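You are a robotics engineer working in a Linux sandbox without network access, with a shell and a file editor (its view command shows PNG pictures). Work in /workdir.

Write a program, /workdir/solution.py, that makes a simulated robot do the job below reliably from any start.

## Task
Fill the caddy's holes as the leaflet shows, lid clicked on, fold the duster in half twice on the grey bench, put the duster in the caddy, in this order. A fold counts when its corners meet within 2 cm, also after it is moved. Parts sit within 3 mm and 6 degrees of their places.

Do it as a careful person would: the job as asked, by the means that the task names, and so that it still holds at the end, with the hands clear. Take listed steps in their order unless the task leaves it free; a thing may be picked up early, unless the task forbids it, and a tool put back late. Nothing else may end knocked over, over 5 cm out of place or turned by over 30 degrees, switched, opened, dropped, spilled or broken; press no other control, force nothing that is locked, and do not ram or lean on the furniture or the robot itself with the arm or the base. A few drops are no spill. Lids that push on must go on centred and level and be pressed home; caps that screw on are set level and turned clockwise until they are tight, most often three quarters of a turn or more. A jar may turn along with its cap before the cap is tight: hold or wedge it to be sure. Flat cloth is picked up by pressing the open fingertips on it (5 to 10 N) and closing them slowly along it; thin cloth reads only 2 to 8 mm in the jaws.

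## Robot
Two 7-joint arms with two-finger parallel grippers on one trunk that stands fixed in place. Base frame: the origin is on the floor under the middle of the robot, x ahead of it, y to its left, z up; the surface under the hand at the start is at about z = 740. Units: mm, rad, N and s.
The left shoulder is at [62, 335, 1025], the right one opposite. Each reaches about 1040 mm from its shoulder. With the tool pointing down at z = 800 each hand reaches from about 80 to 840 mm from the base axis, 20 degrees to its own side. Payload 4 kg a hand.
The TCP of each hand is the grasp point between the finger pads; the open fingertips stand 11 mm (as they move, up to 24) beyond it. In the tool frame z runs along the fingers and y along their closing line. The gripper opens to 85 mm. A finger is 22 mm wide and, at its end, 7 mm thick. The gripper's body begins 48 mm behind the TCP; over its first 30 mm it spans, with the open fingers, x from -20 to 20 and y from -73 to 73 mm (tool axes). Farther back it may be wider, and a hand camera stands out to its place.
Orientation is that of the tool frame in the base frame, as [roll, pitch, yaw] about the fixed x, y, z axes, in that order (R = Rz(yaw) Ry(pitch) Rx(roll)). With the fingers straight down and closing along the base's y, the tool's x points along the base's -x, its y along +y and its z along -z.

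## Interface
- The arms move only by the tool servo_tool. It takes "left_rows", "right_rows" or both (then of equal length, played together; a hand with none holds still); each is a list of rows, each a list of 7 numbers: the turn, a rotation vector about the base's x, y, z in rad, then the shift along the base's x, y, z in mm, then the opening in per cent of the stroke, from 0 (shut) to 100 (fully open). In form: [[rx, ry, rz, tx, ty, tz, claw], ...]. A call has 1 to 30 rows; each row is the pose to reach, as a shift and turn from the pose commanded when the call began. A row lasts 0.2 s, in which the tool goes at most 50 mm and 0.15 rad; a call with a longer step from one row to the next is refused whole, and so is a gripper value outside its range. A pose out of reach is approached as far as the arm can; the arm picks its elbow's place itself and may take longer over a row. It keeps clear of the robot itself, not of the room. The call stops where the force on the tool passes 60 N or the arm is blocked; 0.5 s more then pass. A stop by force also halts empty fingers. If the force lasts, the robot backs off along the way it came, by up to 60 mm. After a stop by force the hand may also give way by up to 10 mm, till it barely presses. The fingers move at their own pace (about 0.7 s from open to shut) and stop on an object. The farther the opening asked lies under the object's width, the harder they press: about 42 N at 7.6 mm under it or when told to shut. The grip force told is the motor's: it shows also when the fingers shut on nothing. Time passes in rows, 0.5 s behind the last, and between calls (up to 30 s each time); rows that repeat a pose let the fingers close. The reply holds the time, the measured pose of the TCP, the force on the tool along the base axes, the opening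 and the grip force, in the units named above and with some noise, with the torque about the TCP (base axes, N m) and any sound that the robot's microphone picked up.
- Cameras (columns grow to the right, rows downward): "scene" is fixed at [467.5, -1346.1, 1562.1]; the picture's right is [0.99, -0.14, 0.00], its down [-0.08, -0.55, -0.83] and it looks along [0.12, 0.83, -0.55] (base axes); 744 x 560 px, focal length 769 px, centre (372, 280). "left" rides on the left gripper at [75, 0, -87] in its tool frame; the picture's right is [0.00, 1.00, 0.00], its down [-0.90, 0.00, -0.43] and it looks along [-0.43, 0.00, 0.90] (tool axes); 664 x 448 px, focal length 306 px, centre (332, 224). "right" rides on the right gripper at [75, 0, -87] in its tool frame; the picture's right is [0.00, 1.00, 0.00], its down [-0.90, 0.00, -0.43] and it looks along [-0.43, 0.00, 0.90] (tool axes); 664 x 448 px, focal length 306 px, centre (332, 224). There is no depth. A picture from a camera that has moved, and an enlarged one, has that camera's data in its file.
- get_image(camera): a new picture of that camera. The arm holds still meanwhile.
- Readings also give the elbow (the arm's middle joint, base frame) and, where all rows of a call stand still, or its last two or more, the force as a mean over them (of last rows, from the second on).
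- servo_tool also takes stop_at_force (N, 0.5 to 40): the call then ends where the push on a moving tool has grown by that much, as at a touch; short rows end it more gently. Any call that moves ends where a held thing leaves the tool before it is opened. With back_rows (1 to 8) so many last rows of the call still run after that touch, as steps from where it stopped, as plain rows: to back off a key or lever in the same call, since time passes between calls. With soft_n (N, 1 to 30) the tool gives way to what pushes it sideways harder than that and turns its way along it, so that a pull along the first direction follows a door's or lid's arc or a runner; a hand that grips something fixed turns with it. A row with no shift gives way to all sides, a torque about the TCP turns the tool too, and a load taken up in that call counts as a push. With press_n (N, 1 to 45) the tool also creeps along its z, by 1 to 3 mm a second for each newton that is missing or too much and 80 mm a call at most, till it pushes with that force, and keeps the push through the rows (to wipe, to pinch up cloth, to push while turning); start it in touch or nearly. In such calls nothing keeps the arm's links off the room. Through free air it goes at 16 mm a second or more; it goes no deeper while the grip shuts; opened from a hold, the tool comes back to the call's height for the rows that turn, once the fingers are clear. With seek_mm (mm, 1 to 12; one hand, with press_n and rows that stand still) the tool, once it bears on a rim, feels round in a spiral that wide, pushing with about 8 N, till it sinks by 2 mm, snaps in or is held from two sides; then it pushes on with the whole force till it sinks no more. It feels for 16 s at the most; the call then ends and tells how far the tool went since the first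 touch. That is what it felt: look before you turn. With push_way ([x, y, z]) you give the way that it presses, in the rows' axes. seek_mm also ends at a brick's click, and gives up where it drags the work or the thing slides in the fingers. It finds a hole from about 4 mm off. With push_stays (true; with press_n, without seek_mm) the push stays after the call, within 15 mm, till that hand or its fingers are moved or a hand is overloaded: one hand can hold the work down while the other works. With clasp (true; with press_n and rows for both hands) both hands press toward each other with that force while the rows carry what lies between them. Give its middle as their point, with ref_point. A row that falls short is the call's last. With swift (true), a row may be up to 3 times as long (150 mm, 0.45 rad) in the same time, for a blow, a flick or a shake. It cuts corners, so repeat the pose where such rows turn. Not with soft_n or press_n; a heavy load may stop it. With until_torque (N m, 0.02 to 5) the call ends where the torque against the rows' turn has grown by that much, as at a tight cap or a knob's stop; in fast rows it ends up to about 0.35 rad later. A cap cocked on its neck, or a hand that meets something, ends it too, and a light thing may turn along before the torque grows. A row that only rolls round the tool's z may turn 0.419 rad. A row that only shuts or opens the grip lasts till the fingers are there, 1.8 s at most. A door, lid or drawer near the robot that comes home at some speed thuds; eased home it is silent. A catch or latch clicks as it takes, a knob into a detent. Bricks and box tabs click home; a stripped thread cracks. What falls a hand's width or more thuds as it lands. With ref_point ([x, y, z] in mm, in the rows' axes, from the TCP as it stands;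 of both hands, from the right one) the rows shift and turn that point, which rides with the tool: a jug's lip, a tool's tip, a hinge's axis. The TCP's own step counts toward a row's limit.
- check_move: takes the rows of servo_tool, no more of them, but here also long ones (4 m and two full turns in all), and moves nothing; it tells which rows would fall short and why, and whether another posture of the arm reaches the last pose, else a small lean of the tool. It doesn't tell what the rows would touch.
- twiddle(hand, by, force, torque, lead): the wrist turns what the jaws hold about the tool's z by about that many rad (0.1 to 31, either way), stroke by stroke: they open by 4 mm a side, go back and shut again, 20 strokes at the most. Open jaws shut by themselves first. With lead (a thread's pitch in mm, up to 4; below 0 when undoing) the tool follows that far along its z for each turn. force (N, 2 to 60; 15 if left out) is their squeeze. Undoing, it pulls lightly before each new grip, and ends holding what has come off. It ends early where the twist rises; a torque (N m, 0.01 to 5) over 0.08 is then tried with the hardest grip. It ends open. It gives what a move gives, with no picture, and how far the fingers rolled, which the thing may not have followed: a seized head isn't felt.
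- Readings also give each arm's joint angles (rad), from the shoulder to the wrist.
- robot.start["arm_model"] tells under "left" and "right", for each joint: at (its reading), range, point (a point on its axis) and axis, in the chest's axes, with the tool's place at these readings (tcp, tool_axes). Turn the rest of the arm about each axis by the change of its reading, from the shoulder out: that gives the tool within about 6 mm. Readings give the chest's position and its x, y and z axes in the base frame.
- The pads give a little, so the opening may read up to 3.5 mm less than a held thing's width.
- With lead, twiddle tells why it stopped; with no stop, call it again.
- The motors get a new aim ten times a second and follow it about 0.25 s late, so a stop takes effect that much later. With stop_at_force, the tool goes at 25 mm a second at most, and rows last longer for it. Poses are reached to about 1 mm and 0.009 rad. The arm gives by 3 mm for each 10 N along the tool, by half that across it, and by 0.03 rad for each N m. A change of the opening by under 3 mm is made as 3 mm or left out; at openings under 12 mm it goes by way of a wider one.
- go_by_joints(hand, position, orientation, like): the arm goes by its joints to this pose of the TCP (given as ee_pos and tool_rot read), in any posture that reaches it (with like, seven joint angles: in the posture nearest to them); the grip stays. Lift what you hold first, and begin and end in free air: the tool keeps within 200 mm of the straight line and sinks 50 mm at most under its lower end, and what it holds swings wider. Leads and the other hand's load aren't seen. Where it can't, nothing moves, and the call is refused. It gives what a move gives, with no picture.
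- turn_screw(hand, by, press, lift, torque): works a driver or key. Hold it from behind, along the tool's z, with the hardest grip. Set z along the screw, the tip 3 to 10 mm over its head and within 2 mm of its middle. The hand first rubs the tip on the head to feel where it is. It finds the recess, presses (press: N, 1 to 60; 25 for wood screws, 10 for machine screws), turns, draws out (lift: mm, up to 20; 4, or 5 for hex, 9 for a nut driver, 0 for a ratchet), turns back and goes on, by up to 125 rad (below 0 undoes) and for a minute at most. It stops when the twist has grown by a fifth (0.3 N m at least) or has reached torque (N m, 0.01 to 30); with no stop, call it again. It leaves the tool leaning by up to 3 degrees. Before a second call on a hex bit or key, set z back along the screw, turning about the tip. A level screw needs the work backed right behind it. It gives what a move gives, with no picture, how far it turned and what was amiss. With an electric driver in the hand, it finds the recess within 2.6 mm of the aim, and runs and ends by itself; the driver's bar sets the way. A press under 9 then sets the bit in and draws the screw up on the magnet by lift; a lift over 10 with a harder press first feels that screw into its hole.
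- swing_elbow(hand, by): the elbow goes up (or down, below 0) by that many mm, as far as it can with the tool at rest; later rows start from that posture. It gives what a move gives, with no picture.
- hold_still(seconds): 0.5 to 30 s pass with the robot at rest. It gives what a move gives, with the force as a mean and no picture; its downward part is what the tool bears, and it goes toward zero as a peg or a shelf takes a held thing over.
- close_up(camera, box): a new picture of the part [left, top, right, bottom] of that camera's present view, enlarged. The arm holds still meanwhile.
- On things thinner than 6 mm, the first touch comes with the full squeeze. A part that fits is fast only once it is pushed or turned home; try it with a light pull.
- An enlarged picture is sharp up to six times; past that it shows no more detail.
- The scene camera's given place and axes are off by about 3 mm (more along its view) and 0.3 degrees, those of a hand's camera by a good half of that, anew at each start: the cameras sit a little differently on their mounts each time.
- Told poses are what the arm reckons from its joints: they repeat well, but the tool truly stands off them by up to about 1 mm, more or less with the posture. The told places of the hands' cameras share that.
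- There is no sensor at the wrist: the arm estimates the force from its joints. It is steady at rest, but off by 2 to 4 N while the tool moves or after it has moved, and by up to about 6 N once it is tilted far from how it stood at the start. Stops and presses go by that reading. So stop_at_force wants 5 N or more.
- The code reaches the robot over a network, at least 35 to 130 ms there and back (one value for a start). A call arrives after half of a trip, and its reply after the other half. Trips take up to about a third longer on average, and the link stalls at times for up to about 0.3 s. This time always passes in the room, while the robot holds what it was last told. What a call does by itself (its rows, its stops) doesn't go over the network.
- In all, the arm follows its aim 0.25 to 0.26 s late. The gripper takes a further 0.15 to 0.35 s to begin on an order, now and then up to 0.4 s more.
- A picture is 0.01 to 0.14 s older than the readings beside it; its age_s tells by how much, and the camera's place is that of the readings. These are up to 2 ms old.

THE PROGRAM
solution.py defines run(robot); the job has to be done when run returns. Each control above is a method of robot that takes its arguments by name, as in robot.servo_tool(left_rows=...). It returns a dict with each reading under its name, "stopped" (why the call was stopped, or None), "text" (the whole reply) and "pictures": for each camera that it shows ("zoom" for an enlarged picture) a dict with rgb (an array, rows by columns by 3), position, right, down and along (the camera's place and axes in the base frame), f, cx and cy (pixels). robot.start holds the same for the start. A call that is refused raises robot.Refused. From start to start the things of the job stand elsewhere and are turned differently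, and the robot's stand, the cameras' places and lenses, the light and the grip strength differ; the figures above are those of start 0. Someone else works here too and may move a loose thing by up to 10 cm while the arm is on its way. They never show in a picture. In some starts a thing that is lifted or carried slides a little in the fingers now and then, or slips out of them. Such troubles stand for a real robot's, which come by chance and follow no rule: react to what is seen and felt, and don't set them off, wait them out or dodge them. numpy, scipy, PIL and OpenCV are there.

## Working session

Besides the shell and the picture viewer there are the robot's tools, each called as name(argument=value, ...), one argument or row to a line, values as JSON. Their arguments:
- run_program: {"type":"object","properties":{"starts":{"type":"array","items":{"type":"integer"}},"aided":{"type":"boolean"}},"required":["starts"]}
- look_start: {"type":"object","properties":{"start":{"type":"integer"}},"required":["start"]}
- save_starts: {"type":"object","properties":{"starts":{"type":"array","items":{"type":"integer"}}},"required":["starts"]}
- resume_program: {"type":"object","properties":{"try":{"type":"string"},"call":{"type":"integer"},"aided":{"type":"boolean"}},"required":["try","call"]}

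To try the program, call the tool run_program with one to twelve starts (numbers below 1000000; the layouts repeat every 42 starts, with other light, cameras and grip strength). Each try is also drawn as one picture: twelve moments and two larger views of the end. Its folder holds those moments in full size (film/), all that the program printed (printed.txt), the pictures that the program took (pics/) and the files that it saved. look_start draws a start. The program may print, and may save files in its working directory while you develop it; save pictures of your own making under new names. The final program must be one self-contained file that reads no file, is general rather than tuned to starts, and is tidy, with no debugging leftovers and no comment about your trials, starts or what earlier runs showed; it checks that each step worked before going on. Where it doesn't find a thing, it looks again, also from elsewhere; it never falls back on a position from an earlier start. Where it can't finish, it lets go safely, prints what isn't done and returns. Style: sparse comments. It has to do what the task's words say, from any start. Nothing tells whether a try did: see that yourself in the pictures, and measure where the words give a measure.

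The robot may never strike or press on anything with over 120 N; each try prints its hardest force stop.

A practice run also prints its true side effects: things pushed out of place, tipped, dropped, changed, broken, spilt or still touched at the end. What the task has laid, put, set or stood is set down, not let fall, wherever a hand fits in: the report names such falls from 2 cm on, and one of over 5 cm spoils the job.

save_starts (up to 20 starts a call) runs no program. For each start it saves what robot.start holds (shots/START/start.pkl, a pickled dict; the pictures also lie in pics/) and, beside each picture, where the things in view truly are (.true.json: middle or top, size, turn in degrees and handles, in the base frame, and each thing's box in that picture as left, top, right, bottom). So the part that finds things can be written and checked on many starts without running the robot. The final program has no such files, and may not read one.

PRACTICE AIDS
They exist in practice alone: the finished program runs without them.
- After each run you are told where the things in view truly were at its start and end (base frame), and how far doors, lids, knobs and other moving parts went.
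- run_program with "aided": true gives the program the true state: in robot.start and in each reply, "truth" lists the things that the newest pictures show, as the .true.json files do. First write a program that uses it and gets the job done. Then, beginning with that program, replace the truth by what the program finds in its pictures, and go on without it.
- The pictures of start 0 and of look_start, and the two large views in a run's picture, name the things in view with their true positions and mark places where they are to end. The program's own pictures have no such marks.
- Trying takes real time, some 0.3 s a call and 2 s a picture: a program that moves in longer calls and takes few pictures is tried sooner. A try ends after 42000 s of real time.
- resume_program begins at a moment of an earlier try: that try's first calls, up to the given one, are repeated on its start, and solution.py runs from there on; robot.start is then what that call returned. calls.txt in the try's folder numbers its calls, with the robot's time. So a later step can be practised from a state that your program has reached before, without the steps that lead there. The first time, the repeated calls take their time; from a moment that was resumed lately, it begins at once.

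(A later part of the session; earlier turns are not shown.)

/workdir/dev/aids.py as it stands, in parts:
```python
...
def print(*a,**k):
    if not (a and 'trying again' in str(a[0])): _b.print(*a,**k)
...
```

View /workdir/tmp/a.png

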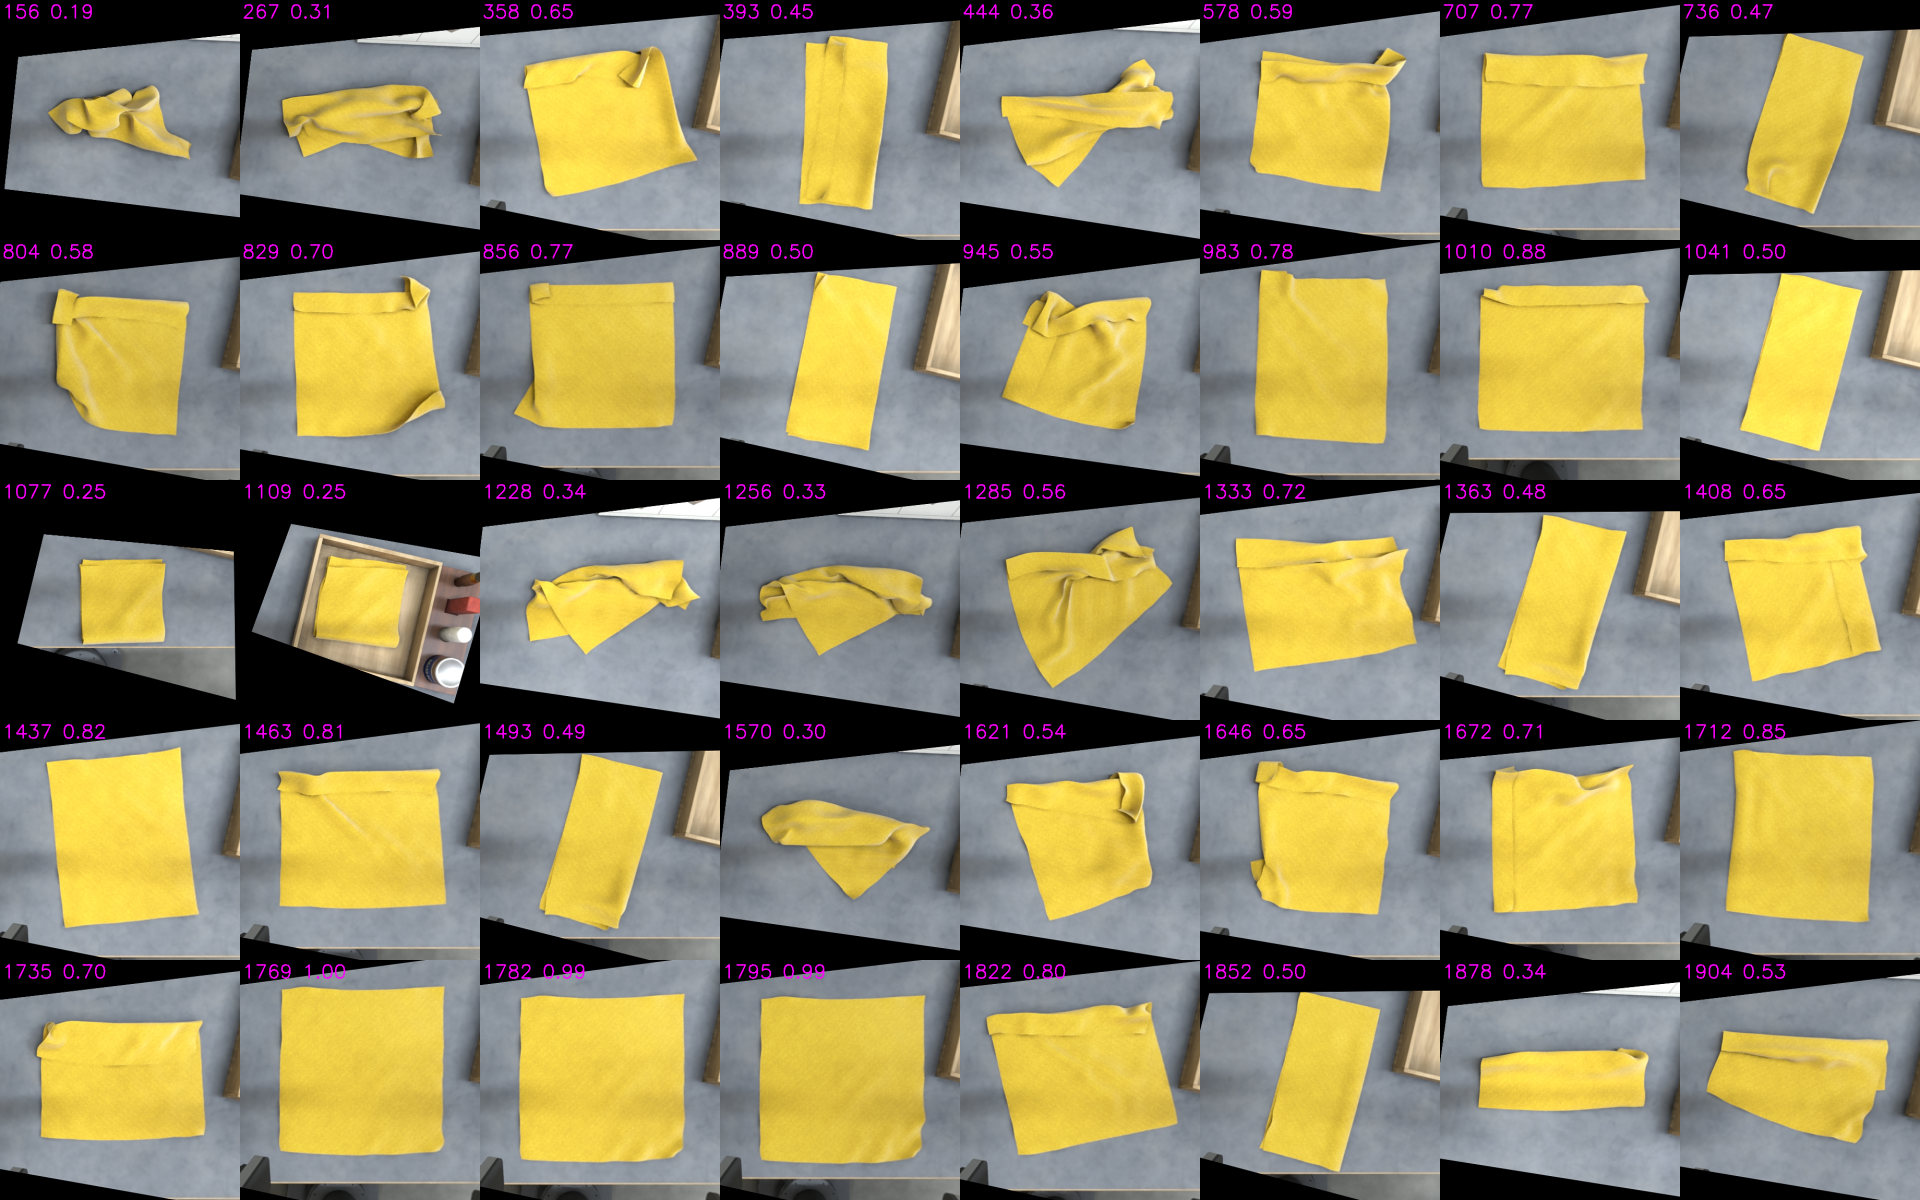

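```bash
cd /workdir && cat src/h_duster.py
```

```text
OPENING = 62.0
WHOLE = CLOTH - 14
MOST_EARS = 12
Pass = collections.namedtuple("Pass", "cost spots start goal")


class Duster:
    """Spreads the duster, folds it and puts it away. An edge is a frame whose yaw points off the cloth."""

    def __init__(self, place):
        self.place, self.rig, self.hands = place, place.rig, Hands(place)
        self.middle = place.heap.mean(0) if len(place.heap) else place.bench[:2] - [150, 0]
        place.heap = place.heap[:0]
        self.folds = self.scoops = self.setbacks = self.ears = 0
        self.tried, self.released, self.balked, self.balked_folds = [], [], [], []
        self.hold, self.narrowed, self.open_way = {}, False, 0.0
        self.brink = Brink(self.hands)
        self.square = cheapest(self.squares())[1]
        self.far_edge = ahead(self.square, HALF - 32)

    def squares(self):
        """Places to spread the duster on near the wide lane, with their costs."""
        for aside in range(-40, 41, 10):
            square = np.array([max(self.brink.x + 30, 290) + HALF, self.brink.wide.y + aside, 0.0])
            room = self.place.room_on_bench(out_of(square, lattice(np.linspace(40 - HALF, HALF - 20, 9), np.linspace(-HALF, HALF, 9)))).min()
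            yield abs(aside) / 60 + (max(0, 50 - room) / 30) ** 2, square

    def lookout(self, hand, point):
        options, over = [], np.clip(point, (375, -450), (math.inf, min(self.place.bench[1] + BENCH_HALF[1] - 120, 400)))
        for back, height in itertools.product(np.arange(-280, 500, 40), (440, 380, 320)):
            camera = at(over + [-30, 170 * SIDE[hand]], BENCH_Z + height)
            camera[:2] -= back * unit((camera - SHOULDER[hand])[:2])
            sight = unit(at(point, BENCH_Z) - camera)
            axes = turn(np.cross(-UP, sight)) @ tool_axes(bearing(camera - SHOULDER[hand]) / 2, 0.2)
            pos = camera - axes @ CAMERA_AT
            options.append((abs(back) / 100 - height / 100 + 30 * max(strain(hand, pos, axes) - 0.7, 0), pos, axes))
        return cheapest(options)[1:]

    def seek(self):
        place = self.place
        for middle in [place.bench[:2] + [x, y] for x in (-200, 20) for y in (0, 380, -380)]:
            with contextlib.suppress(Failed):
                return Outline([place.overlook(middle)], middle)
        raise Failed("the duster was not found")

    def level(self):
        return float(self.place.ground(self.middle)) + CLOTH_Z - BENCH_Z

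    def look(self):
        """The duster's outline in two wide views and in two close ones."""
        for _ in range(3):
            aim = self.middle
            try:
                self.hands.go({hand: self.lookout(hand, aim) for hand in HANDS}, STROKE)
            except Failed:
                self.middle = (aim + self.square[:2]) / 2
                raise
            try:
                outline = Outline([self.place.picture(hand) for hand in HANDS], aim)
            except Failed:
                outline = self.seek()
            self.middle = outline.middle
            if outline.whole and norm(outline.middle - aim) < 70 or norm(outline.middle - aim) < 20:
                break
        self.brink.sight_rim(outline.views)
        radius, z = np.linalg.norm(outline.points - self.middle, axis=1).max() + 15, self.level()
        close = Outline([self.rig.peer(hand, at(self.middle, z), radius) for hand in HANDS], self.middle, z)
        cnote(self, "LOOK %d area %.2f" % (self.folds, close.area / CLOTH ** 2))
        self.place.check_caddy([view.without([], outline.points) for view in outline.views])
        return outline, close

    def doubt(self, tip):
        return tip.doubt + 0.7 * sum(norm(tip.point - spot) < 55 for spot in self.tried)

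    def passes(self, cost, first, second):
        """The ways to lay the duster out from pinches at two spots."""
        for hands, flip in ((HANDS[::-1], 0), (HANDS, math.pi)):
            start = at((first + second) / 2, wrap(bearing(second - first) - math.pi / 2 + flip))
            if abs(start[2]) < 1.9:
                yield Pass(cost + 0.1 * start[2] ** 2, dict(zip(hands, (first, second))), start, self.far_edge)

    def corner_pairs(self, outline, tips, shortest=160):
        """Passes that take the duster by what may be neighbouring corners."""
        for first, second in itertools.permutations(tips, 2):
            chord = norm(second.point - first.point)
            edge = at((first.point + second.point) / 2, bearing(second.point - first.point) - math.pi / 2)
            beyond = into(edge, outline.points)[0]
            if chord < shortest or beyond.max() > 30 - beyond.min():
                continue
            skew = abs(wrap(first.outward - edge[2] + math.pi / 4)) + abs(wrap(second.outward - edge[2] - math.pi / 4))
            again = sum(any(norm(tip.point - spot) < 80 for spot in self.released) for tip in (first, second))
            cost = self.doubt(first) + self.doubt(second) + 0.4 * skew + max(0, 280 - chord) / 22 + beyond.max() / 50
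            cost += 4 * (chord > CLOTH + 15) + 7 * (again == 2) + 2.5 * again * outline.lies_open
            yield from self.passes(cost, corner_spot(first, edge[2]), corner_spot(second, edge[2]))

    def choose(self, passes, weight=0.25):
        """The cheapest of these passes that the hands can make, with its plan in place of its spots."""
        best, self.hands.opening = Pass(math.inf, None, None, None), OPENING
        for one in sorted(passes, key=lambda one: one.cost):
            if one.cost < best.cost:
                effort, plan = self.hands.plan(one.spots, {hand: moved(spot, one.start, one.goal) for hand, spot in one.spots.items()})
                balks = sum(norm(one.spots[hand][:2] - spot[:2]) < 45 for hand, spot in self.balked if hand in one.spots)
                best = cheapest([best, one._replace(cost=one.cost + weight * effort + balks, spots=plan)])
        return best

    def take(self, chosen):
        """Pinches the duster up; two hands draw together a little as they do."""
        hands, plan = self.hands, chosen.spots
        if plan is None:
            raise Failed("no hand gets at the duster")
        note("PASS", "".join(h[0] for h in plan), chosen.cost, 0, [tipinfo(self.rig, s[0]) for s in plan.values()], "|", chosen.start, chosen.goal)
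        self.tried = self.tried[-4:] + [spot[:2] for spot, _ in plan.values()]
        self.balked += [(hand, spot) for hand, (spot, _) in plan.items()]
        hands.go(hands.over(plan, 70), hands.opening)
        middle = np.mean([spot[:2] for spot, _ in plan.values()], 0)
        hands.pinch(plan, {hand: 6 * unit(middle - spot[:2]) for hand, (spot, _) in plan.items()})
        cnote(self, "lifted")
        self.balked, self.hold, self.narrowed = [], {}, False
        for hand in hands.shut():
            roll = self.rig.roll(hand) + chosen.goal[2] - chosen.start[2]
            self.hold[hand] = moved(hands.spot(hand), chosen.start, np.zeros(3)) - (roll - np.clip(roll, -2.4, 2.4)) * UP

    def stops(self, frame, *steps):
        """The stops for the held edge at these distances ahead of a frame and heights."""
        return [(height, {hand: moved(spot, np.zeros(3), ahead(frame, by)) for hand, spot in self.hold.items()}) for by, height in steps]

    def hoist(self, start, goal, top, first=1.0):
        """Lifts the held cloth clear and brings it to the goal, turning it nearer to there where room is short."""
        shares = (0, first), (0.25, 1), (0.5, 1), (0.75, 1), (1, 1)
        turns = [start + at(shift, 0) for shift in ((0, 0), (goal - start) / 2, self.square - start, goal - start)]
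        self.hands.sweep([[self.stops(one + t * (goal - one), (0, share * top))[0] for t, share in shares] for one in turns])

    def trails(self, edge, span, *steps):
        """Lists of stops for the held edge with the hands so far apart, or else aside and closer."""
        line = self.hold["left"][:2] - self.hold["right"][:2]
        for width, aside in itertools.product((span, min(span, 260), min(span, 200)), (0, 40, -40)):
            wider = turn(edge[2] * UP) @ at((width - norm(line)) / 2 * unit(line), 0)
            for farthest in (0, -45):
                yield [(height, {hand: spot + SIDE[hand] * wider for hand, spot in spots.items()})
                       for height, spots in self.stops(edge + [0, aside, 0], *[(min(by, farthest), height) for by, height in steps])]

    def spread(self, start, goal, slack=False):
        """Hangs the held duster, takes up any slack between the hands and trails it over the bench's front edge."""
        hands, span = self.hands, self.hands.span() - 6
        front, top = max(self.brink.x - 35, PLATE_EDGE + 28) - goal[0], 305 if self.brink.is_tight() else 330
        with contextlib.suppress(Slipped):
            self.hoist(start, ahead(goal, -200), 335, 0.6)
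            span = hands.stretch(380) if slack else span
            note("span", span)
            cnote(self, "hanging")
            over_edge = self.trails(goal, span, (front, top), (front, 140), (front + 170, 70))
            on_bench = self.trails(goal, span, (-307, 305), (-227, 250))
            hands.sweep(itertools.chain(over_edge, on_bench), 110)
        with contextlib.suppress(Slipped):
            hands.sweep(self.trails(goal, span, (-22, 45), (0, 32)), 100, spares=(30, 0))
        self.middle, self.tried, self.released = self.square[:2], [], []

    def diagonal(self, hand):
        return ahead(at(self.square, SIDE[hand] * math.pi / 4), 200)

    def trail_alone(self, hand):
        """Hangs the duster from one hand and trails it along a diagonal of its place."""
        spot, goal = self.hands.spot(hand), self.diagonal(hand)
        self.hold = {hand: (spot[2] - goal[2]) * UP}
        self.place.park(OTHER[hand])
        self.hoist(at((spot[:2] + self.middle) / 2, goal[2]), ahead(goal, -370), 415)
        self.hands.sweep([self.stops(goal, (-370, 395), (-22 - back, 45), (-back, 32)) for back in (0, 40, 80)], 110)
        self.middle, self.tried, self.released = self.square[:2], [], []

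    def set_down(self, hands):
        self.released += [self.hands.tip(hand)[:2] for hand in hands]
        self.hands.release(hands, FORWARD, 10)

    def regrips(self, tips, hand):
        """Passes in which a hand takes a corner that has trailed freely, while the other hand keeps its hold."""
        kept = self.hands.spot(OTHER[hand])
        for tip in tips:
            line = tip.point - kept[:2]
            spot = corner_spot(tip, bearing(line) + math.copysign(math.pi / 2, wrap(tip.outward - bearing(line))))
            start = at((spot + kept) / 2, wrap(bearing(SIDE[hand] * (spot - kept)) - math.pi / 2))
            if norm(line) > 170 and line[0] < -70 and abs(start[2]) < 1.9:
                cost = tip.doubt + max(255 - norm(line), norm(line) - 290, 0) / 50 + max(0, abs(wrap(tip.outward - math.pi)) - 0.9)
                yield Pass(cost, {hand: spot}, start, self.far_edge)

    def hand_over_hand(self, chosen, keeper):
        """Makes a pass, and more of them with one hand keeping its hold, until the duster lies open or shows a whole edge.

        The hands take turns, but a fresh grip on a clean corner is kept for a second pass.
        """
        self.take(chosen)
        fresh = False
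        for passes_left in range(6, -1, -1):
            free, alone = OTHER[keeper], len(self.hands.shut()) == 1
            if alone:
                dev_say("L")
                self.trail_alone(keeper)
            else:
                self.spread(at((chosen.start[:2] + self.middle) / 2, chosen.start[2]), chosen.goal, slack=True)
                keeper, free = (keeper, free) if self.rig.width(keeper) > 0.5 else (free, keeper)
                self.set_down([free])
            with contextlib.suppress(Failed):
                self.hands.sweep([[(32, {keeper: self.hands.spot(keeper)})]], tilt=np.array([0, 0.3 * SIDE[free]]))
            self.hands.check_hold([keeper])
            self.hands.go({free: self.lookout(free, self.middle)}, STROKE)
            outline = Outline([self.place.picture(free)], self.middle)
            dev_glance(self, outline, free)
            tips = [tip for tip in outline.tips() if norm(tip.point - self.hands.tip(keeper)[:2]) > 120]
            chosen, self.middle = self.choose(self.regrips(tips, free)), outline.middle
            if not passes_left or outline.lies_open or any(one.cost < 3.3 for one in self.corner_pairs(outline, tips, WHOLE)):
                break
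            if chosen.cost < (7 if alone else 4.5):
                self.take(chosen)
                fresh = not (fresh and chosen.cost < 3.5 and outline.area > 0.35 * CLOTH ** 2)
                keeper = free if fresh else keeper
                dev_say("k%d" % (1 + fresh))
            elif alone or passes_left < 3 or outline.area > 0.31 * CLOTH ** 2:
                break
        self.set_down([keeper])

    def lay_out(self, outline, preferred=()):
        """Takes the duster up with both hands, in a preferred pass or where it promises most, and spreads it."""
        tips, chosen = outline.tips(), self.choose(preferred)
        if chosen.spots is None:
            chosen = self.choose(self.corner_pairs(outline, tips))
        if chosen.cost > 14:
            return self.fetch(tips)
        dev_say("C")
        doubts = {hand: min(tip.doubt + norm(tip.point - spot[:2]) / 20 for tip in tips) for hand, (spot, _) in chosen.spots.items()}
        self.hand_over_hand(chosen, min(HANDS, key=doubts.get))

    def single_passes(self, tips):
        for tip, hand in itertools.product(tips, HANDS):
            goal = self.diagonal(hand)
            for more, spot in [(0, diagonal_spot(tip))] + [(0.5, corner_spot(tip, tip.outward + side)) for side in (-1, 1)]:
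                yield Pass(self.doubt(tip) + more, {hand: spot}, at(spot, goal[2]), goal)

    def fetch(self, tips):
        """Takes the duster up by one of these corners, and spreads it."""
        chosen = self.choose(self.single_passes(tips))
        self.hand_over_hand(chosen, min(chosen.spots or HANDS))

    def near_corners(self, outline):
        """The corners of an edge that lies straight and flat along the bench's front, if there is one, and its length."""
        for left, right in itertools.permutations(outline.tips(), 2):
            line = left.point - right.point
            skew = abs(wrap(left.outward - bearing(line) - math.pi / 4)) + abs(wrap(right.outward - bearing(line) - 3 * math.pi / 4))
            if abs(wrap(bearing(line) - math.pi / 2)) < 0.35 and 205 < norm(line) < CLOTH + 11 and skew < 0.6:
                note("near edge", norm(line), left.doubt, right.doubt, skew, tipinfo(self.rig, left.point), tipinfo(self.rig, right.point))
                if max(left.doubt, right.doubt) < 2.2 and norm((left.point + right.point) / 2 - ahead(self.square, -HALF)[:2]) < 120:
                    return {"left": left.point, "right": right.point}, norm(line)
        return None, 0.0

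    def near_ears(self, outline):
        """The turned-in corners at the near edge, if the duster lies flat."""
        left, right = (outline.points[np.argmax(outline.points @ [-1, SIDE[hand]])] for hand in HANDS)
        edge, length = at((left + right) / 2, bearing(left - right) + math.pi / 2), norm(left - right)
        is_edge = outline.area > 0.66 * CLOTH ** 2 and -55 < length - CLOTH < 11 and abs(outline.depth(edge)) < 25
        return list(outline.dog_ears(corners_of(edge, length))) if is_edge and self.ears <= MOST_EARS else []

    def open_out(self, wide, close):
        """Folds the duster if it lies ready for that, or else frees a corner or a side of it or lays it out anew.

        A side that is turned in only falls open at the bottom, and pinching turns the held edge in. So a narrowed
        duster is first smoothed from the faces of its near edge, if the hands fit there, and then hung by a side.
        """
        (corners, length), ears = self.near_corners(wide), self.near_ears(close)
        width = CLOTH if length > WHOLE - 8 else length + 4
        is_flat, hands_fit = length > WHOLE or length > 0 and wide.lies_open, width > 250 and any(self.brink.lanes(width))
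        sideways = self.setbacks < 3 and (self.narrowed and length < CLOTH - 8 or is_flat and not hands_fit)
        is_ready = is_flat and hands_fit and not sideways and not ears
        self.scoops, self.ears = self.scoops + 1 if is_ready and self.scoops < 3 else 0, self.ears + bool(ears)
        if sideways:
            dev_say("TURN")
            pairs = self.corner_pairs(wide, wide.tips(), 270 if self.narrowed else length)
            self.lay_out(wide, [one for one in pairs if abs(one.start[2]) > 1])
        elif ears and self.ears % 3 and ears[0][0] > self.brink.x + 15:
            dev_say("N")
            self.hands.nip(ahead(ears[0], 4 * (self.ears % 3) - 13) + QUARTER)
        elif self.scoops:
            self.take_by_faces(corners, width)
        else:
            self.lay_out(wide)

    def take_by_faces(self, corners, width):
        """Takes the near corners at the bench's edge, and folds the duster if the whole edge lies between them."""
        hands, brink = self.hands, self.brink
        brink.face_to_face(width)
        self.middle, self.released = np.array([brink.x + 130, brink.lane.y]), []
        self.narrowed = brink.take_edge(corners, 200) < CLOTH - 10
        start = ahead(at((hands.tip("left") + hands.tip("right")) / 2, 0), 60)
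        self.hold = {hand: np.array([0, hands.span() / 2, -math.pi / 2]) * SIDE[hand] for hand in HANDS}
        self.narrowed and dev_say("NARROW")
        (self.smooth if self.narrowed else self.fold)(start)

    def smooth(self, start):
        self.spread(start, ahead(self.square, HALF + 10))
        self.set_down(HANDS)

    def side_edges(self):
        """Places for the open edge of the doubled duster that leave one end of it to the bench's front, with their costs."""
        brink = self.brink
        for back, aside, yaw, side in itertools.product((15, 60), range(-120, 121, 60), (-0.25, 0, 0.25), (1, -1)):
            strip = ahead(np.array([brink.x + back + 100 * abs(yaw), brink.narrow.y + aside, yaw]), HALF)
            edge = ahead(strip + side * QUARTER, HALF / 2)
            room = self.place.room_on_bench(out_of(edge, lattice(np.linspace(-HALF, 65, 4), np.linspace(-HALF, HALF, 5)))).min()
            shear = max(0, abs(aside + 300 * yaw) - 45)
            cost = back / 200 + abs(aside) / 200 + shear / 25 + 3 * abs(yaw) + (max(0, 14 - room) / 14) ** 2
            cost += 9 * (cost > 4 or room < -14) + sum(norm((edge - other) * [1, 1, 100]) < 20 for other in self.balked_folds)
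            forward, stops = way(edge[2]), self.stops(edge, (55, CLOTH - 6), (-190, 180), (-DEPTH, 9))
            for (height, spots), hand in itertools.product(stops, HANDS) if cost < 9 else ():
                effort, (pos, axes) = carrying(hand, spots[hand], height, -0.3 * forward * (height < 100))
                cost += effort / 2 + max(0, 10 - self.place.clearance(posed_arm(hand, pos, axes, 26))) / 4
                cost += 5 * max(0, abs(axes[:2, 2] @ forward + 0.25) - 0.25) * (height < 100)
            yield cost, edge

    def fold(self, start):
        """Hangs the held duster, trails its lower half onto the bench and lays the held corners on the others."""
        hands, brink = self.hands, self.brink
        edge = cheapest(self.side_edges())[1]
        note("X fold", edge, 1)
        self.balked_folds.append(edge)
        self.hoist(start, ahead(edge, 55), CLOTH + 19)
        cnote(self, "hang")
        hands.sweep([self.stops(edge, (55, CLOTH - 6), (25, CLOTH - 56), (-130, 200), (-182, 180), (-170, 132))], 90)
        self.middle, forward = ahead(edge, -HALF / 2)[:2], way(edge[2])
        cnote(self, "trailed")
        ends, ears = [], []
        for hand, corner in zip(HANDS[::-1], corners_of(edge, CLOTH)):
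            with contextlib.suppress(Failed):
                outline = brink.sight(hand, corner, CLOTH_Z, 90)
                ends.append(outline.corner(corner, 60))
                ears += outline.dog_ears([corner])
        note("far", *ends, *[np.array(into(edge, end)) for end in ends])
        if len(ends) < 2 or (ears or into(edge, ends)[0].min() < -27) and self.ears <= MOST_EARS:
            dev_say("EAR")
            self.ears += 3 - self.ears % 3
            self.balked_folds.pop()
            return self.smooth(ahead(edge, -170))
        lower = at(np.mean(ends, 0), edge[2] + wrap(bearing(ends[1] - ends[0]) - math.pi / 2 - edge[2]))
        hands.sweep([self.stops(lower, (-105, 108), (-55, 58), (-DEPTH - 3, 9))], 70, -0.3 * forward)
        self.folds, self.open_way, self.ears = 1, edge[2], 0
        self.balked_folds.pop()
        dev_held(hands)
        hands.release(HANDS, forward, DEPTH)

    def fold_again(self, corners, length):
        open_side = nearer_hand(way(self.open_way))
        with self.brink.side_by_side():
            self.middle = np.array([self.brink.x + 110, self.brink.narrow.y])
            self.brink.take_edge(corners, length, OTHER[open_side])
            self.brink.lay_on(length, open_side)
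            self.folds, self.open_way = 2, SIDE[open_side] * math.pi / 4

    def tray_routes(self, stands):
        """Ways to trail the hanging packet over a wall into the tray, as (cost, stand, direction, poses)."""
        tray = out_of(self.place.caddy, TRAY_MIDDLE)
        steps = [(-190, 270, 0), (-190, 228, 0), (-140, 200, 0), (-60, 125, -0.1), (35, 50, -0.3), (102 - CORNER_DEPTH, 18, -0.4)]
        for stand, quarter, face in itertools.product(stands, (0.5, 1.5, 2.5, 3.5), (0, math.pi)):
            cost, hand, _, slant = stand
            upright = turn(face * UP) @ leaning(-SIDE[hand] * math.pi / 2, (0, slant))
            yaw, poses = self.place.caddy[2] + quarter * math.pi / 2, []
            for forward, height, wanted in steps:
                tip, options = at(tray + forward * way(yaw), CADDY_FLOOR + height), []
                for tilt in np.arange(-0.5, 0.51, 0.1):
                    axes = turn(yaw * UP) @ rolled(upright, tilt)
                    pos = tip - fingertip(2) * axes[:, 2]
                    effort = max(strain(hand, pos + at(more * way(yaw), more), axes) for more in (0, 35))
                    options.append((abs(tilt - wanted) + 2 * effort ** 6, pos, axes))
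                more, *pose = cheapest(options)
                cost += more / 2 + max(0, 12 - self.place.clearance(posed_arm(hand, *pose, 26))) / 3
                poses.append(tuple(pose))
            hem = out_of(at(tray, yaw), lattice((-210,), (-80, 0, 80), (TRAY_TOP + 10, TRAY_TOP + 150)))
            cost += max(0, 15 - self.place.leaflet_distance(hem).min()) / 5
            yield cost + 4.5 * (face == 0) + 3 * (quarter < 2), stand, way(yaw), poses

    def stow(self, corner):
        """Takes the folded duster by its open corner and lays it in the tray."""
        place, brink, rig = self.place, self.brink, self.rig
        place.seek_caddy()
        stand, direction, poses = cheapest(self.tray_routes([cheapest(brink.corner_stands(hand)) for hand in HANDS]))[1:]
        hand, y, slant = stand[1:]
        note("X stow", hand, slant, direction, poses[0][1][:2, 1] @ direction, y, stand[0], wrap(bearing(direction) - place.caddy[2]))
        brink.present(corner, y)
        self.middle, self.open_way = np.array([brink.x + 80, y]), math.pi
        cnote(self, "drawn")
        brink.take_corner(hand, y, slant)
        self.folds = 0
        cnote(self, "hang")
        zoom_scene(rig, self.hands.tip(hand) - 90 * UP, 130)
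        below = (self.hands.tip(hand) + lattice((0,), (-50, 0, 50), (-170, -110, -50)) - rig.pos(hand)) @ rig.axes(hand)
        for _ in range(3):
            place.travel(hand, *poses[0], load=np.c_[below, np.full(len(below), 25)])
            planned = place.caddy
            if not place.find_caddy([place.picture(hand)]):
                place.find_caddy([place.picture("scene")])
            if norm((place.caddy - planned)[:2]) < 6:
                break
            direction, poses = cheapest(self.tray_routes([stand]))[2:]
        self.middle = out_of(place.caddy, TRAY_MIDDLE)
        rig.follow({hand: poses[1:]}, speed=70)
        zoom_scene(rig, at(self.middle, 760), 130)
        self.hands.release([hand], direction, CORNER_DEPTH - 10, 10)
        self.folds, self.open_way = 2, bearing(direction)
        place.unwind(hand)

    def corners_meet(self, corner):
        """Looks closely, and twice if in doubt, whether the layers' corners lie together."""
        z, aim, gaps = self.level(), ahead(corner, -17), []
        for slant in (0.55, 0.25):
            with contextlib.suppress(Failed):
                self.place.overlook(aim, 230, slant=-slant * way(corner[2]))
            gaps.append(corner_gap(self.rig.peer(nearer_hand(aim), at(aim, z), 55), corner, z))
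            dev_gap(self, corner, z, gaps[-1])
            if np.mean(gaps) < 16.6:
                return True
        return False

    def is_neat(self, outline, size, corners):
        """Whether the duster has the shape that its folds should give it, with its corners together."""
        if self.folds == 0 or np.abs(size - 1.025 * np.array([CLOTH / self.folds, HALF])).max() > 9.5:
            return False
        return outline.area > (0.975 - 0.03 * self.folds) * size.prod() and all(map(self.corners_meet, corners))

    def unfold(self, outline, loose, in_tray):
        """Opens the duster again by its top layer, pinching well inside the loose corners."""
        inner = [Tip(ahead(corner, -28)[:2], corner[2], 1.0, 0) for corner in loose if self.folds and outline.depth(ahead(corner, -50)) > 10]
        self.folds, self.tried, self.released = 0, self.tried if self.folds == 0 else [], []
        if in_tray or len(inner) == len(loose) == 1:
            self.fetch(inner + [tip._replace(doubt=tip.doubt + 2) for tip in outline.tips()])
        else:
            self.lay_out(outline, self.corner_pairs(outline, inner))

    def advance(self):
        """Looks at the duster and takes it one step on, or back if the last one went wrong; tells whether it is put away."""
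        wide, close = self.look()
        frame, size = close.box(0.0)
        in_tray = self.place.ground(frame) != BENCH_Z
        corners = [at(out_of(frame, size / 2 * signs), frame[2] + bearing(signs)) for signs in lattice((-1, 1), (-1, 1))]
        loose = sorted(corners, key=lambda corner: abs(wrap(corner[2] - self.open_way)))[:3 - self.folds]
        dev_neat(self, close, frame, size)
        if self.folds == 0 and not in_tray:
            self.open_out(wide, close)
        elif self.setbacks > 4 or not self.is_neat(close, size, loose):
            note("NOT NEAT")
            self.unfold(wide, loose, in_tray)
        elif self.folds == 1:
            near = corners_of(ahead(frame + [0, 0, math.pi], size[0] / 2), size[1])
            self.fold_again({hand: close.corner(corner, 60) for hand, corner in zip(HANDS, near)}, size[0])
        elif not in_tray:
            self.stow(at(close.corner(loose[0], 40), loose[0][2]))
        else:
            return True
        return False

    def put_away(self):
        for _ in range(100):
            try:
                if self.advance():
                    return
                self.setbacks = 0
            except Failed as trouble:
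                print(f"{trouble}; trying again")
                dev_trouble(self, trouble)
                self.setbacks += 1
                self.hands.let_go(self.square[:2])
        raise Failed("the duster could not be folded and put away")
```

```bash
cd /workdir && cat tmp/u2.py; cat src/e_outline.py; python3 tmp/u2.py 111_start523 111_start524; python3 -c "
from PIL import Image
print(Image.open('/workdir/tmp/a.png').size)"
```

```text
# neatness checks of unaided runs: u2.py RUN...
import sys; sys.path.insert(0,'/workdir/tmp')
from r import *
ims=[]
for run in sys.argv[1:]:
    L=look_files(run); F=files(run); out=[]
    for k,fs in enumerate(L):
        V=[handview(raw(f)) for f in fs[2:]]; c=V[0].on_level(V[0].size/2,742)
        try: o=Outline(V,c[:2])
        except Failed: continue
        fr,size=o.box(0.0); a=o.area/CLOTH**2; fill=o.area/size.prod()
        if fill>0.88 and (abs(size.min()-160)<25):
            nxt=num(L[k+1][0]) if k+1<len(L) else 99999
            Z=[f for f in F if num(fs[3])<num(f)<min(nxt,num(fs[3])+16) and 'zoom' in f and 900<json.load(open(f[:-4]+'.json'))['position'][2]<1000]
            out.append('%d:[%d %d %.2f z%d]'%(num(fs[0]),*size,fill,len(Z)))
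            for f in Z:
                im=raw(f)['rgb'].copy(); cv2.putText(im,'%s %d'%(run[-3:],num(f)),(4,34),0,1.2,(255,0,255),2); ims.append(im)
        else: out.append('%.2f'%a)
    print(run,' '.join(out))
sheet(ims[:30],5,340)
CLOTH = 312.0
HALF = CLOTH / 2
CLOTH_Z = BENCH_Z + 1.5
RIDGE = 39.0
Tip = collections.namedtuple("Tip", "point outward doubt index")


def contrasts(view, pixels, fine, wide):
    """How much the light changes from pixel to pixel of a grid, across and along the lines that it shows."""
    gx, gy = np.gradient(cv2.GaussianBlur(sample(view.log[..., 1], pixels), (0, 0), fine))
    xx, xy, yy = (cv2.GaussianBlur(product, (0, 0), wide) for product in (gx * gx, gx * gy, gy * gy))
    return [np.sqrt(np.maximum(xx + yy + sign * np.hypot(xx - yy, 2 * xy), 0) / 2) for sign in (1, -1)]


def corner_gap(view, corner, z):
    """How far apart the corners of the layers lie that a close view shows round a corner (x, y, outward)."""
    steps = np.arange(-30, 60, 0.25)
    pixels = view.project(out_of(corner + [0, 0, 0.75 * math.pi], lattice(steps, steps, [z]))).reshape(len(steps), -1, 2)
    cloth = cv2.GaussianBlur(sample(view.yellow().astype(np.float32), pixels), (0, 0), 2) > 0.5
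    if cloth.mean() < 0.1:
        return math.inf
    strong, weak = contrasts(view, pixels, 0.7, 3)
    marks = ndimage.label(strong - weak > 1.5 * np.median(weak[cloth]) + 0.0005)[0]
    hems = (marks > 0) & (np.bincount(marks.ravel())[marks] > 20)
    fields = ndimage.label(ndimage.distance_transform_edt(cloth & ~hems) > 12)[0]
    top = steps[np.argwhere(fields == np.bincount(fields[fields > 0], minlength=1).argmax())]
    points, fullness = steps[np.argwhere(cloth)], cv2.GaussianBlur(cloth.astype(np.float32), (0, 0), 9)[cloth]
    foremost = points[points.sum(1).argmin()]
    beside = points[(fullness < 0.395) & (np.linalg.norm(points - foremost, axis=1) < 42)]
    tips = np.array([top[top.sum(1).argmin()] - 4, foremost, *beside])
    return np.linalg.norm(tips[:, None] - tips, axis=2).max()


class Outline:
    """The duster's outline on the bench: anticlockwise points 2 mm apart round what all views show as yellow."""

    def __init__(self, views, middle, z=CLOTH_Z, least=3000):
        steps = np.arange(-380, 380.0)
        places = at(middle, z) + np.dstack([*np.meshgrid(steps, steps), np.zeros((len(steps),) * 2)])
        pixels = [view.project(places).astype(np.float32) for view in views]
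        seen = np.array([cv2.remap(view.open, p, None, cv2.INTER_LINEAR) > 0.99 for view, p in zip(views, pixels)])
        self.masks = [view.yellow().astype(np.float32) for view in views]
        yellow = np.array([cv2.remap(mask, p, None, cv2.INTER_LINEAR) for mask, p in zip(self.masks, pixels)])
        cover = cv2.GaussianBlur(np.where(seen, yellow, 1).min(0) * seen.any(0), (0, 0), 1.5) > 0.5
        contours = cv2.findContours(cover.astype(np.uint8), cv2.RETR_EXTERNAL, cv2.CHAIN_APPROX_NONE)[0]
        if not contours or max(map(cv2.contourArea, contours)) < least:
            raise Failed("the duster is not in sight")
        columns, rows = max(contours, key=cv2.contourArea)[::-1, 0].T
        self.views = views
        self.whole = ndimage.minimum_filter(seen.any(0), 9, mode="constant")[rows, columns].all()
        rough = ndimage.gaussian_filter1d(places[rows, columns, :2], 1.5, axis=0, mode="wrap")
        run = np.r_[0, np.cumsum(np.linalg.norm(np.diff(rough, axis=0), axis=1))]
        self.points = np.stack([np.interp(np.arange(0, run[-1], 2), run, axis) for axis in rough.T], 1)
        moments = cv2.moments(self.points.astype(np.float32))
        self.area, self.lies_open = moments["m00"], moments["m00"] > 0.52 * CLOTH ** 2
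        self.middle = np.array([moments["m10"], moments["m01"]]) / self.area

    def arm(self, index, first, last):
        """A point, the direction and the roughness of the stretch from first to last millimetre after a point."""
        some = self.points.take(index + np.arange(first // 2, last // 2, np.sign(last - first)), 0, mode="wrap")
        _, spread, directions = np.linalg.svd(some - some.mean(0), full_matrices=False)
        return some.mean(0), directions[0] * np.sign(directions[0] @ (some[-1] - some[0])), spread[1] / math.sqrt(len(some))

    def spill(self, index):
        """How far the views show the cloth beyond the outline round a point: little where its edge lies on the bench."""
        near = self.points.take(index + np.arange(-30, 31), 0, mode="wrap")
        fringe = near[:, None] - across(np.gradient(near, axis=0).T).T[:, None] * np.arange(0.5, 8, 0.5)[:, None]
        fringe = np.dstack([fringe, np.full(fringe.shape[:2], CLOTH_Z)])
        return sum(sample(mask, view.project(fringe)).sum(1).mean() for mask, view in zip(self.masks, self.views))

    def tip(self, index):
        """A point of the outline, with the doubt that it is a flat corner: about 1 for a sure one, 3 for an even chance."""
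        point, angles = self.points[index], []
        for reach in (100, 44):
            (_, back, rough), (_, ahead, rougher) = self.arm(index, -4, -reach), self.arm(index, 4, reach)
            angles.append(((bearing(back) - bearing(ahead)) % (2 * math.pi), max(rough, rougher)))
        (wide, roughness), (angle, _) = angles
        outward = bearing(-back - ahead)
        fan = [at(point - r * way(outward + a * angle), CLOTH_Z) for r in range(14, 60, 4) for a in np.linspace(-0.35, 0.35, 7)]
        doubt = 0.8 * abs(wide - math.pi / 2) + 0.3 * abs(angle - math.pi / 2) + 0.2 * roughness
        shading = np.mean([sample(cv2.GaussianBlur(view.tones[..., 2], (0, 0), 1.2), view.project(fan)).std() for view in self.views])
        return Tip(point, outward, doubt + 0.25 * self.spill(index) + 9 * min(shading, 0.2), index)

    def depth(self, point):
        return cv2.pointPolygonTest(self.points.astype(np.float32), tuple(map(float, point[:2])), True)

    def tips(self):
        before, after = (np.roll(self.points, k, 0) - self.points for k in (9, -9))
        angles = (np.arctan2(*before.T[::-1]) - np.arctan2(*after.T[::-1])) % (2 * math.pi)
        return [self.tip(i) for i in np.flatnonzero((angles < 2.5) & (angles == ndimage.minimum_filter1d(angles, 21, mode="wrap")))]

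    def corner(self, near, within):
        """The point that stands out most round a corner of about this place and direction."""
        close = np.linalg.norm(self.points - near[:2], axis=1) < within + 25
        point = self.points[np.argmax(np.where(close, self.points @ way(near[2]), -math.inf))]
        if norm(point - near[:2]) > within:
            raise Failed("the duster's corner is not where it should be")
        return point

    def dog_ears(self, corners):
        """The middles of the blunt ends of those corners whose tips are turned in."""
        for near in corners:
            corner = at(self.corner(near, 60), near[2])
            along, side = into(corner, self.points)
            side = side[(np.abs(along) < 9) & (np.abs(side) < 45)]
            note("breadth", np.ptp(side))
            if np.ptp(side) > 31:
                yield at(out_of(corner, (0, (side.min() + side.max()) / 2)), corner[2])

    def box(self, yaw):
        """The frame, turned nearly by yaw, and the size of the tightest rectangle."""
        yaw += wrap(math.radians(cv2.minAreaRect(self.points.astype(np.float32))[2]) - yaw, math.pi / 2)
        local = np.array(into(np.array([0, 0, yaw]), self.points))
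        note("box", np.ptp(local, axis=1), self.area / np.ptp(local, axis=1).prod())
        return at(out_of(np.array([0, 0, yaw]), (local.min(1) + local.max(1)) / 2), yaw), np.ptp(local, axis=1)
111_start523 0.22 0.71 318:[317 154 0.94 z0] 0.33 0.33 0.44 0.43 0.62 0.87 0.81 732:[322 155 0.96 z2] 770:[161 156 0.96 z2] 0.23 0.73 0.81 0.83 1068:[320 135 0.95 z0] 0.78 0.80 0.82 0.80 1.00 1.00 0.99 0.62 0.80 0.65 1318:[323 146 0.93 z0] 0.53 0.32 0.66 0.75 0.99 0.99 0.99 0.77 0.99 1.00 0.99 0.82 1.00 0.86 1798:[325 157 0.95 z2] 1834:[162 158 0.97 z1] 0.26 0.24
111_start524 0.19 0.31 0.65 393:[324 153 0.88 z0] 0.36 0.59 0.77 736:[317 156 0.93 z0] 0.58 0.70 0.77 889:[319 157 0.97 z2] 0.55 0.78 0.88 1041:[316 156 0.98 z2] 1077:[158 155 0.97 z1] 1109:[162 154 0.96 z2] 0.34 0.33 0.56 0.72 1363:[323 158 0.91 z0] 0.65 0.82 0.81 1493:[319 159 0.93 z0] 0.30 0.54 0.65 0.71 0.85 0.70 1.00 0.99 0.99 0.80 1852:[320 160 0.95 z0] 0.34 0.53
(1700, 687)
```

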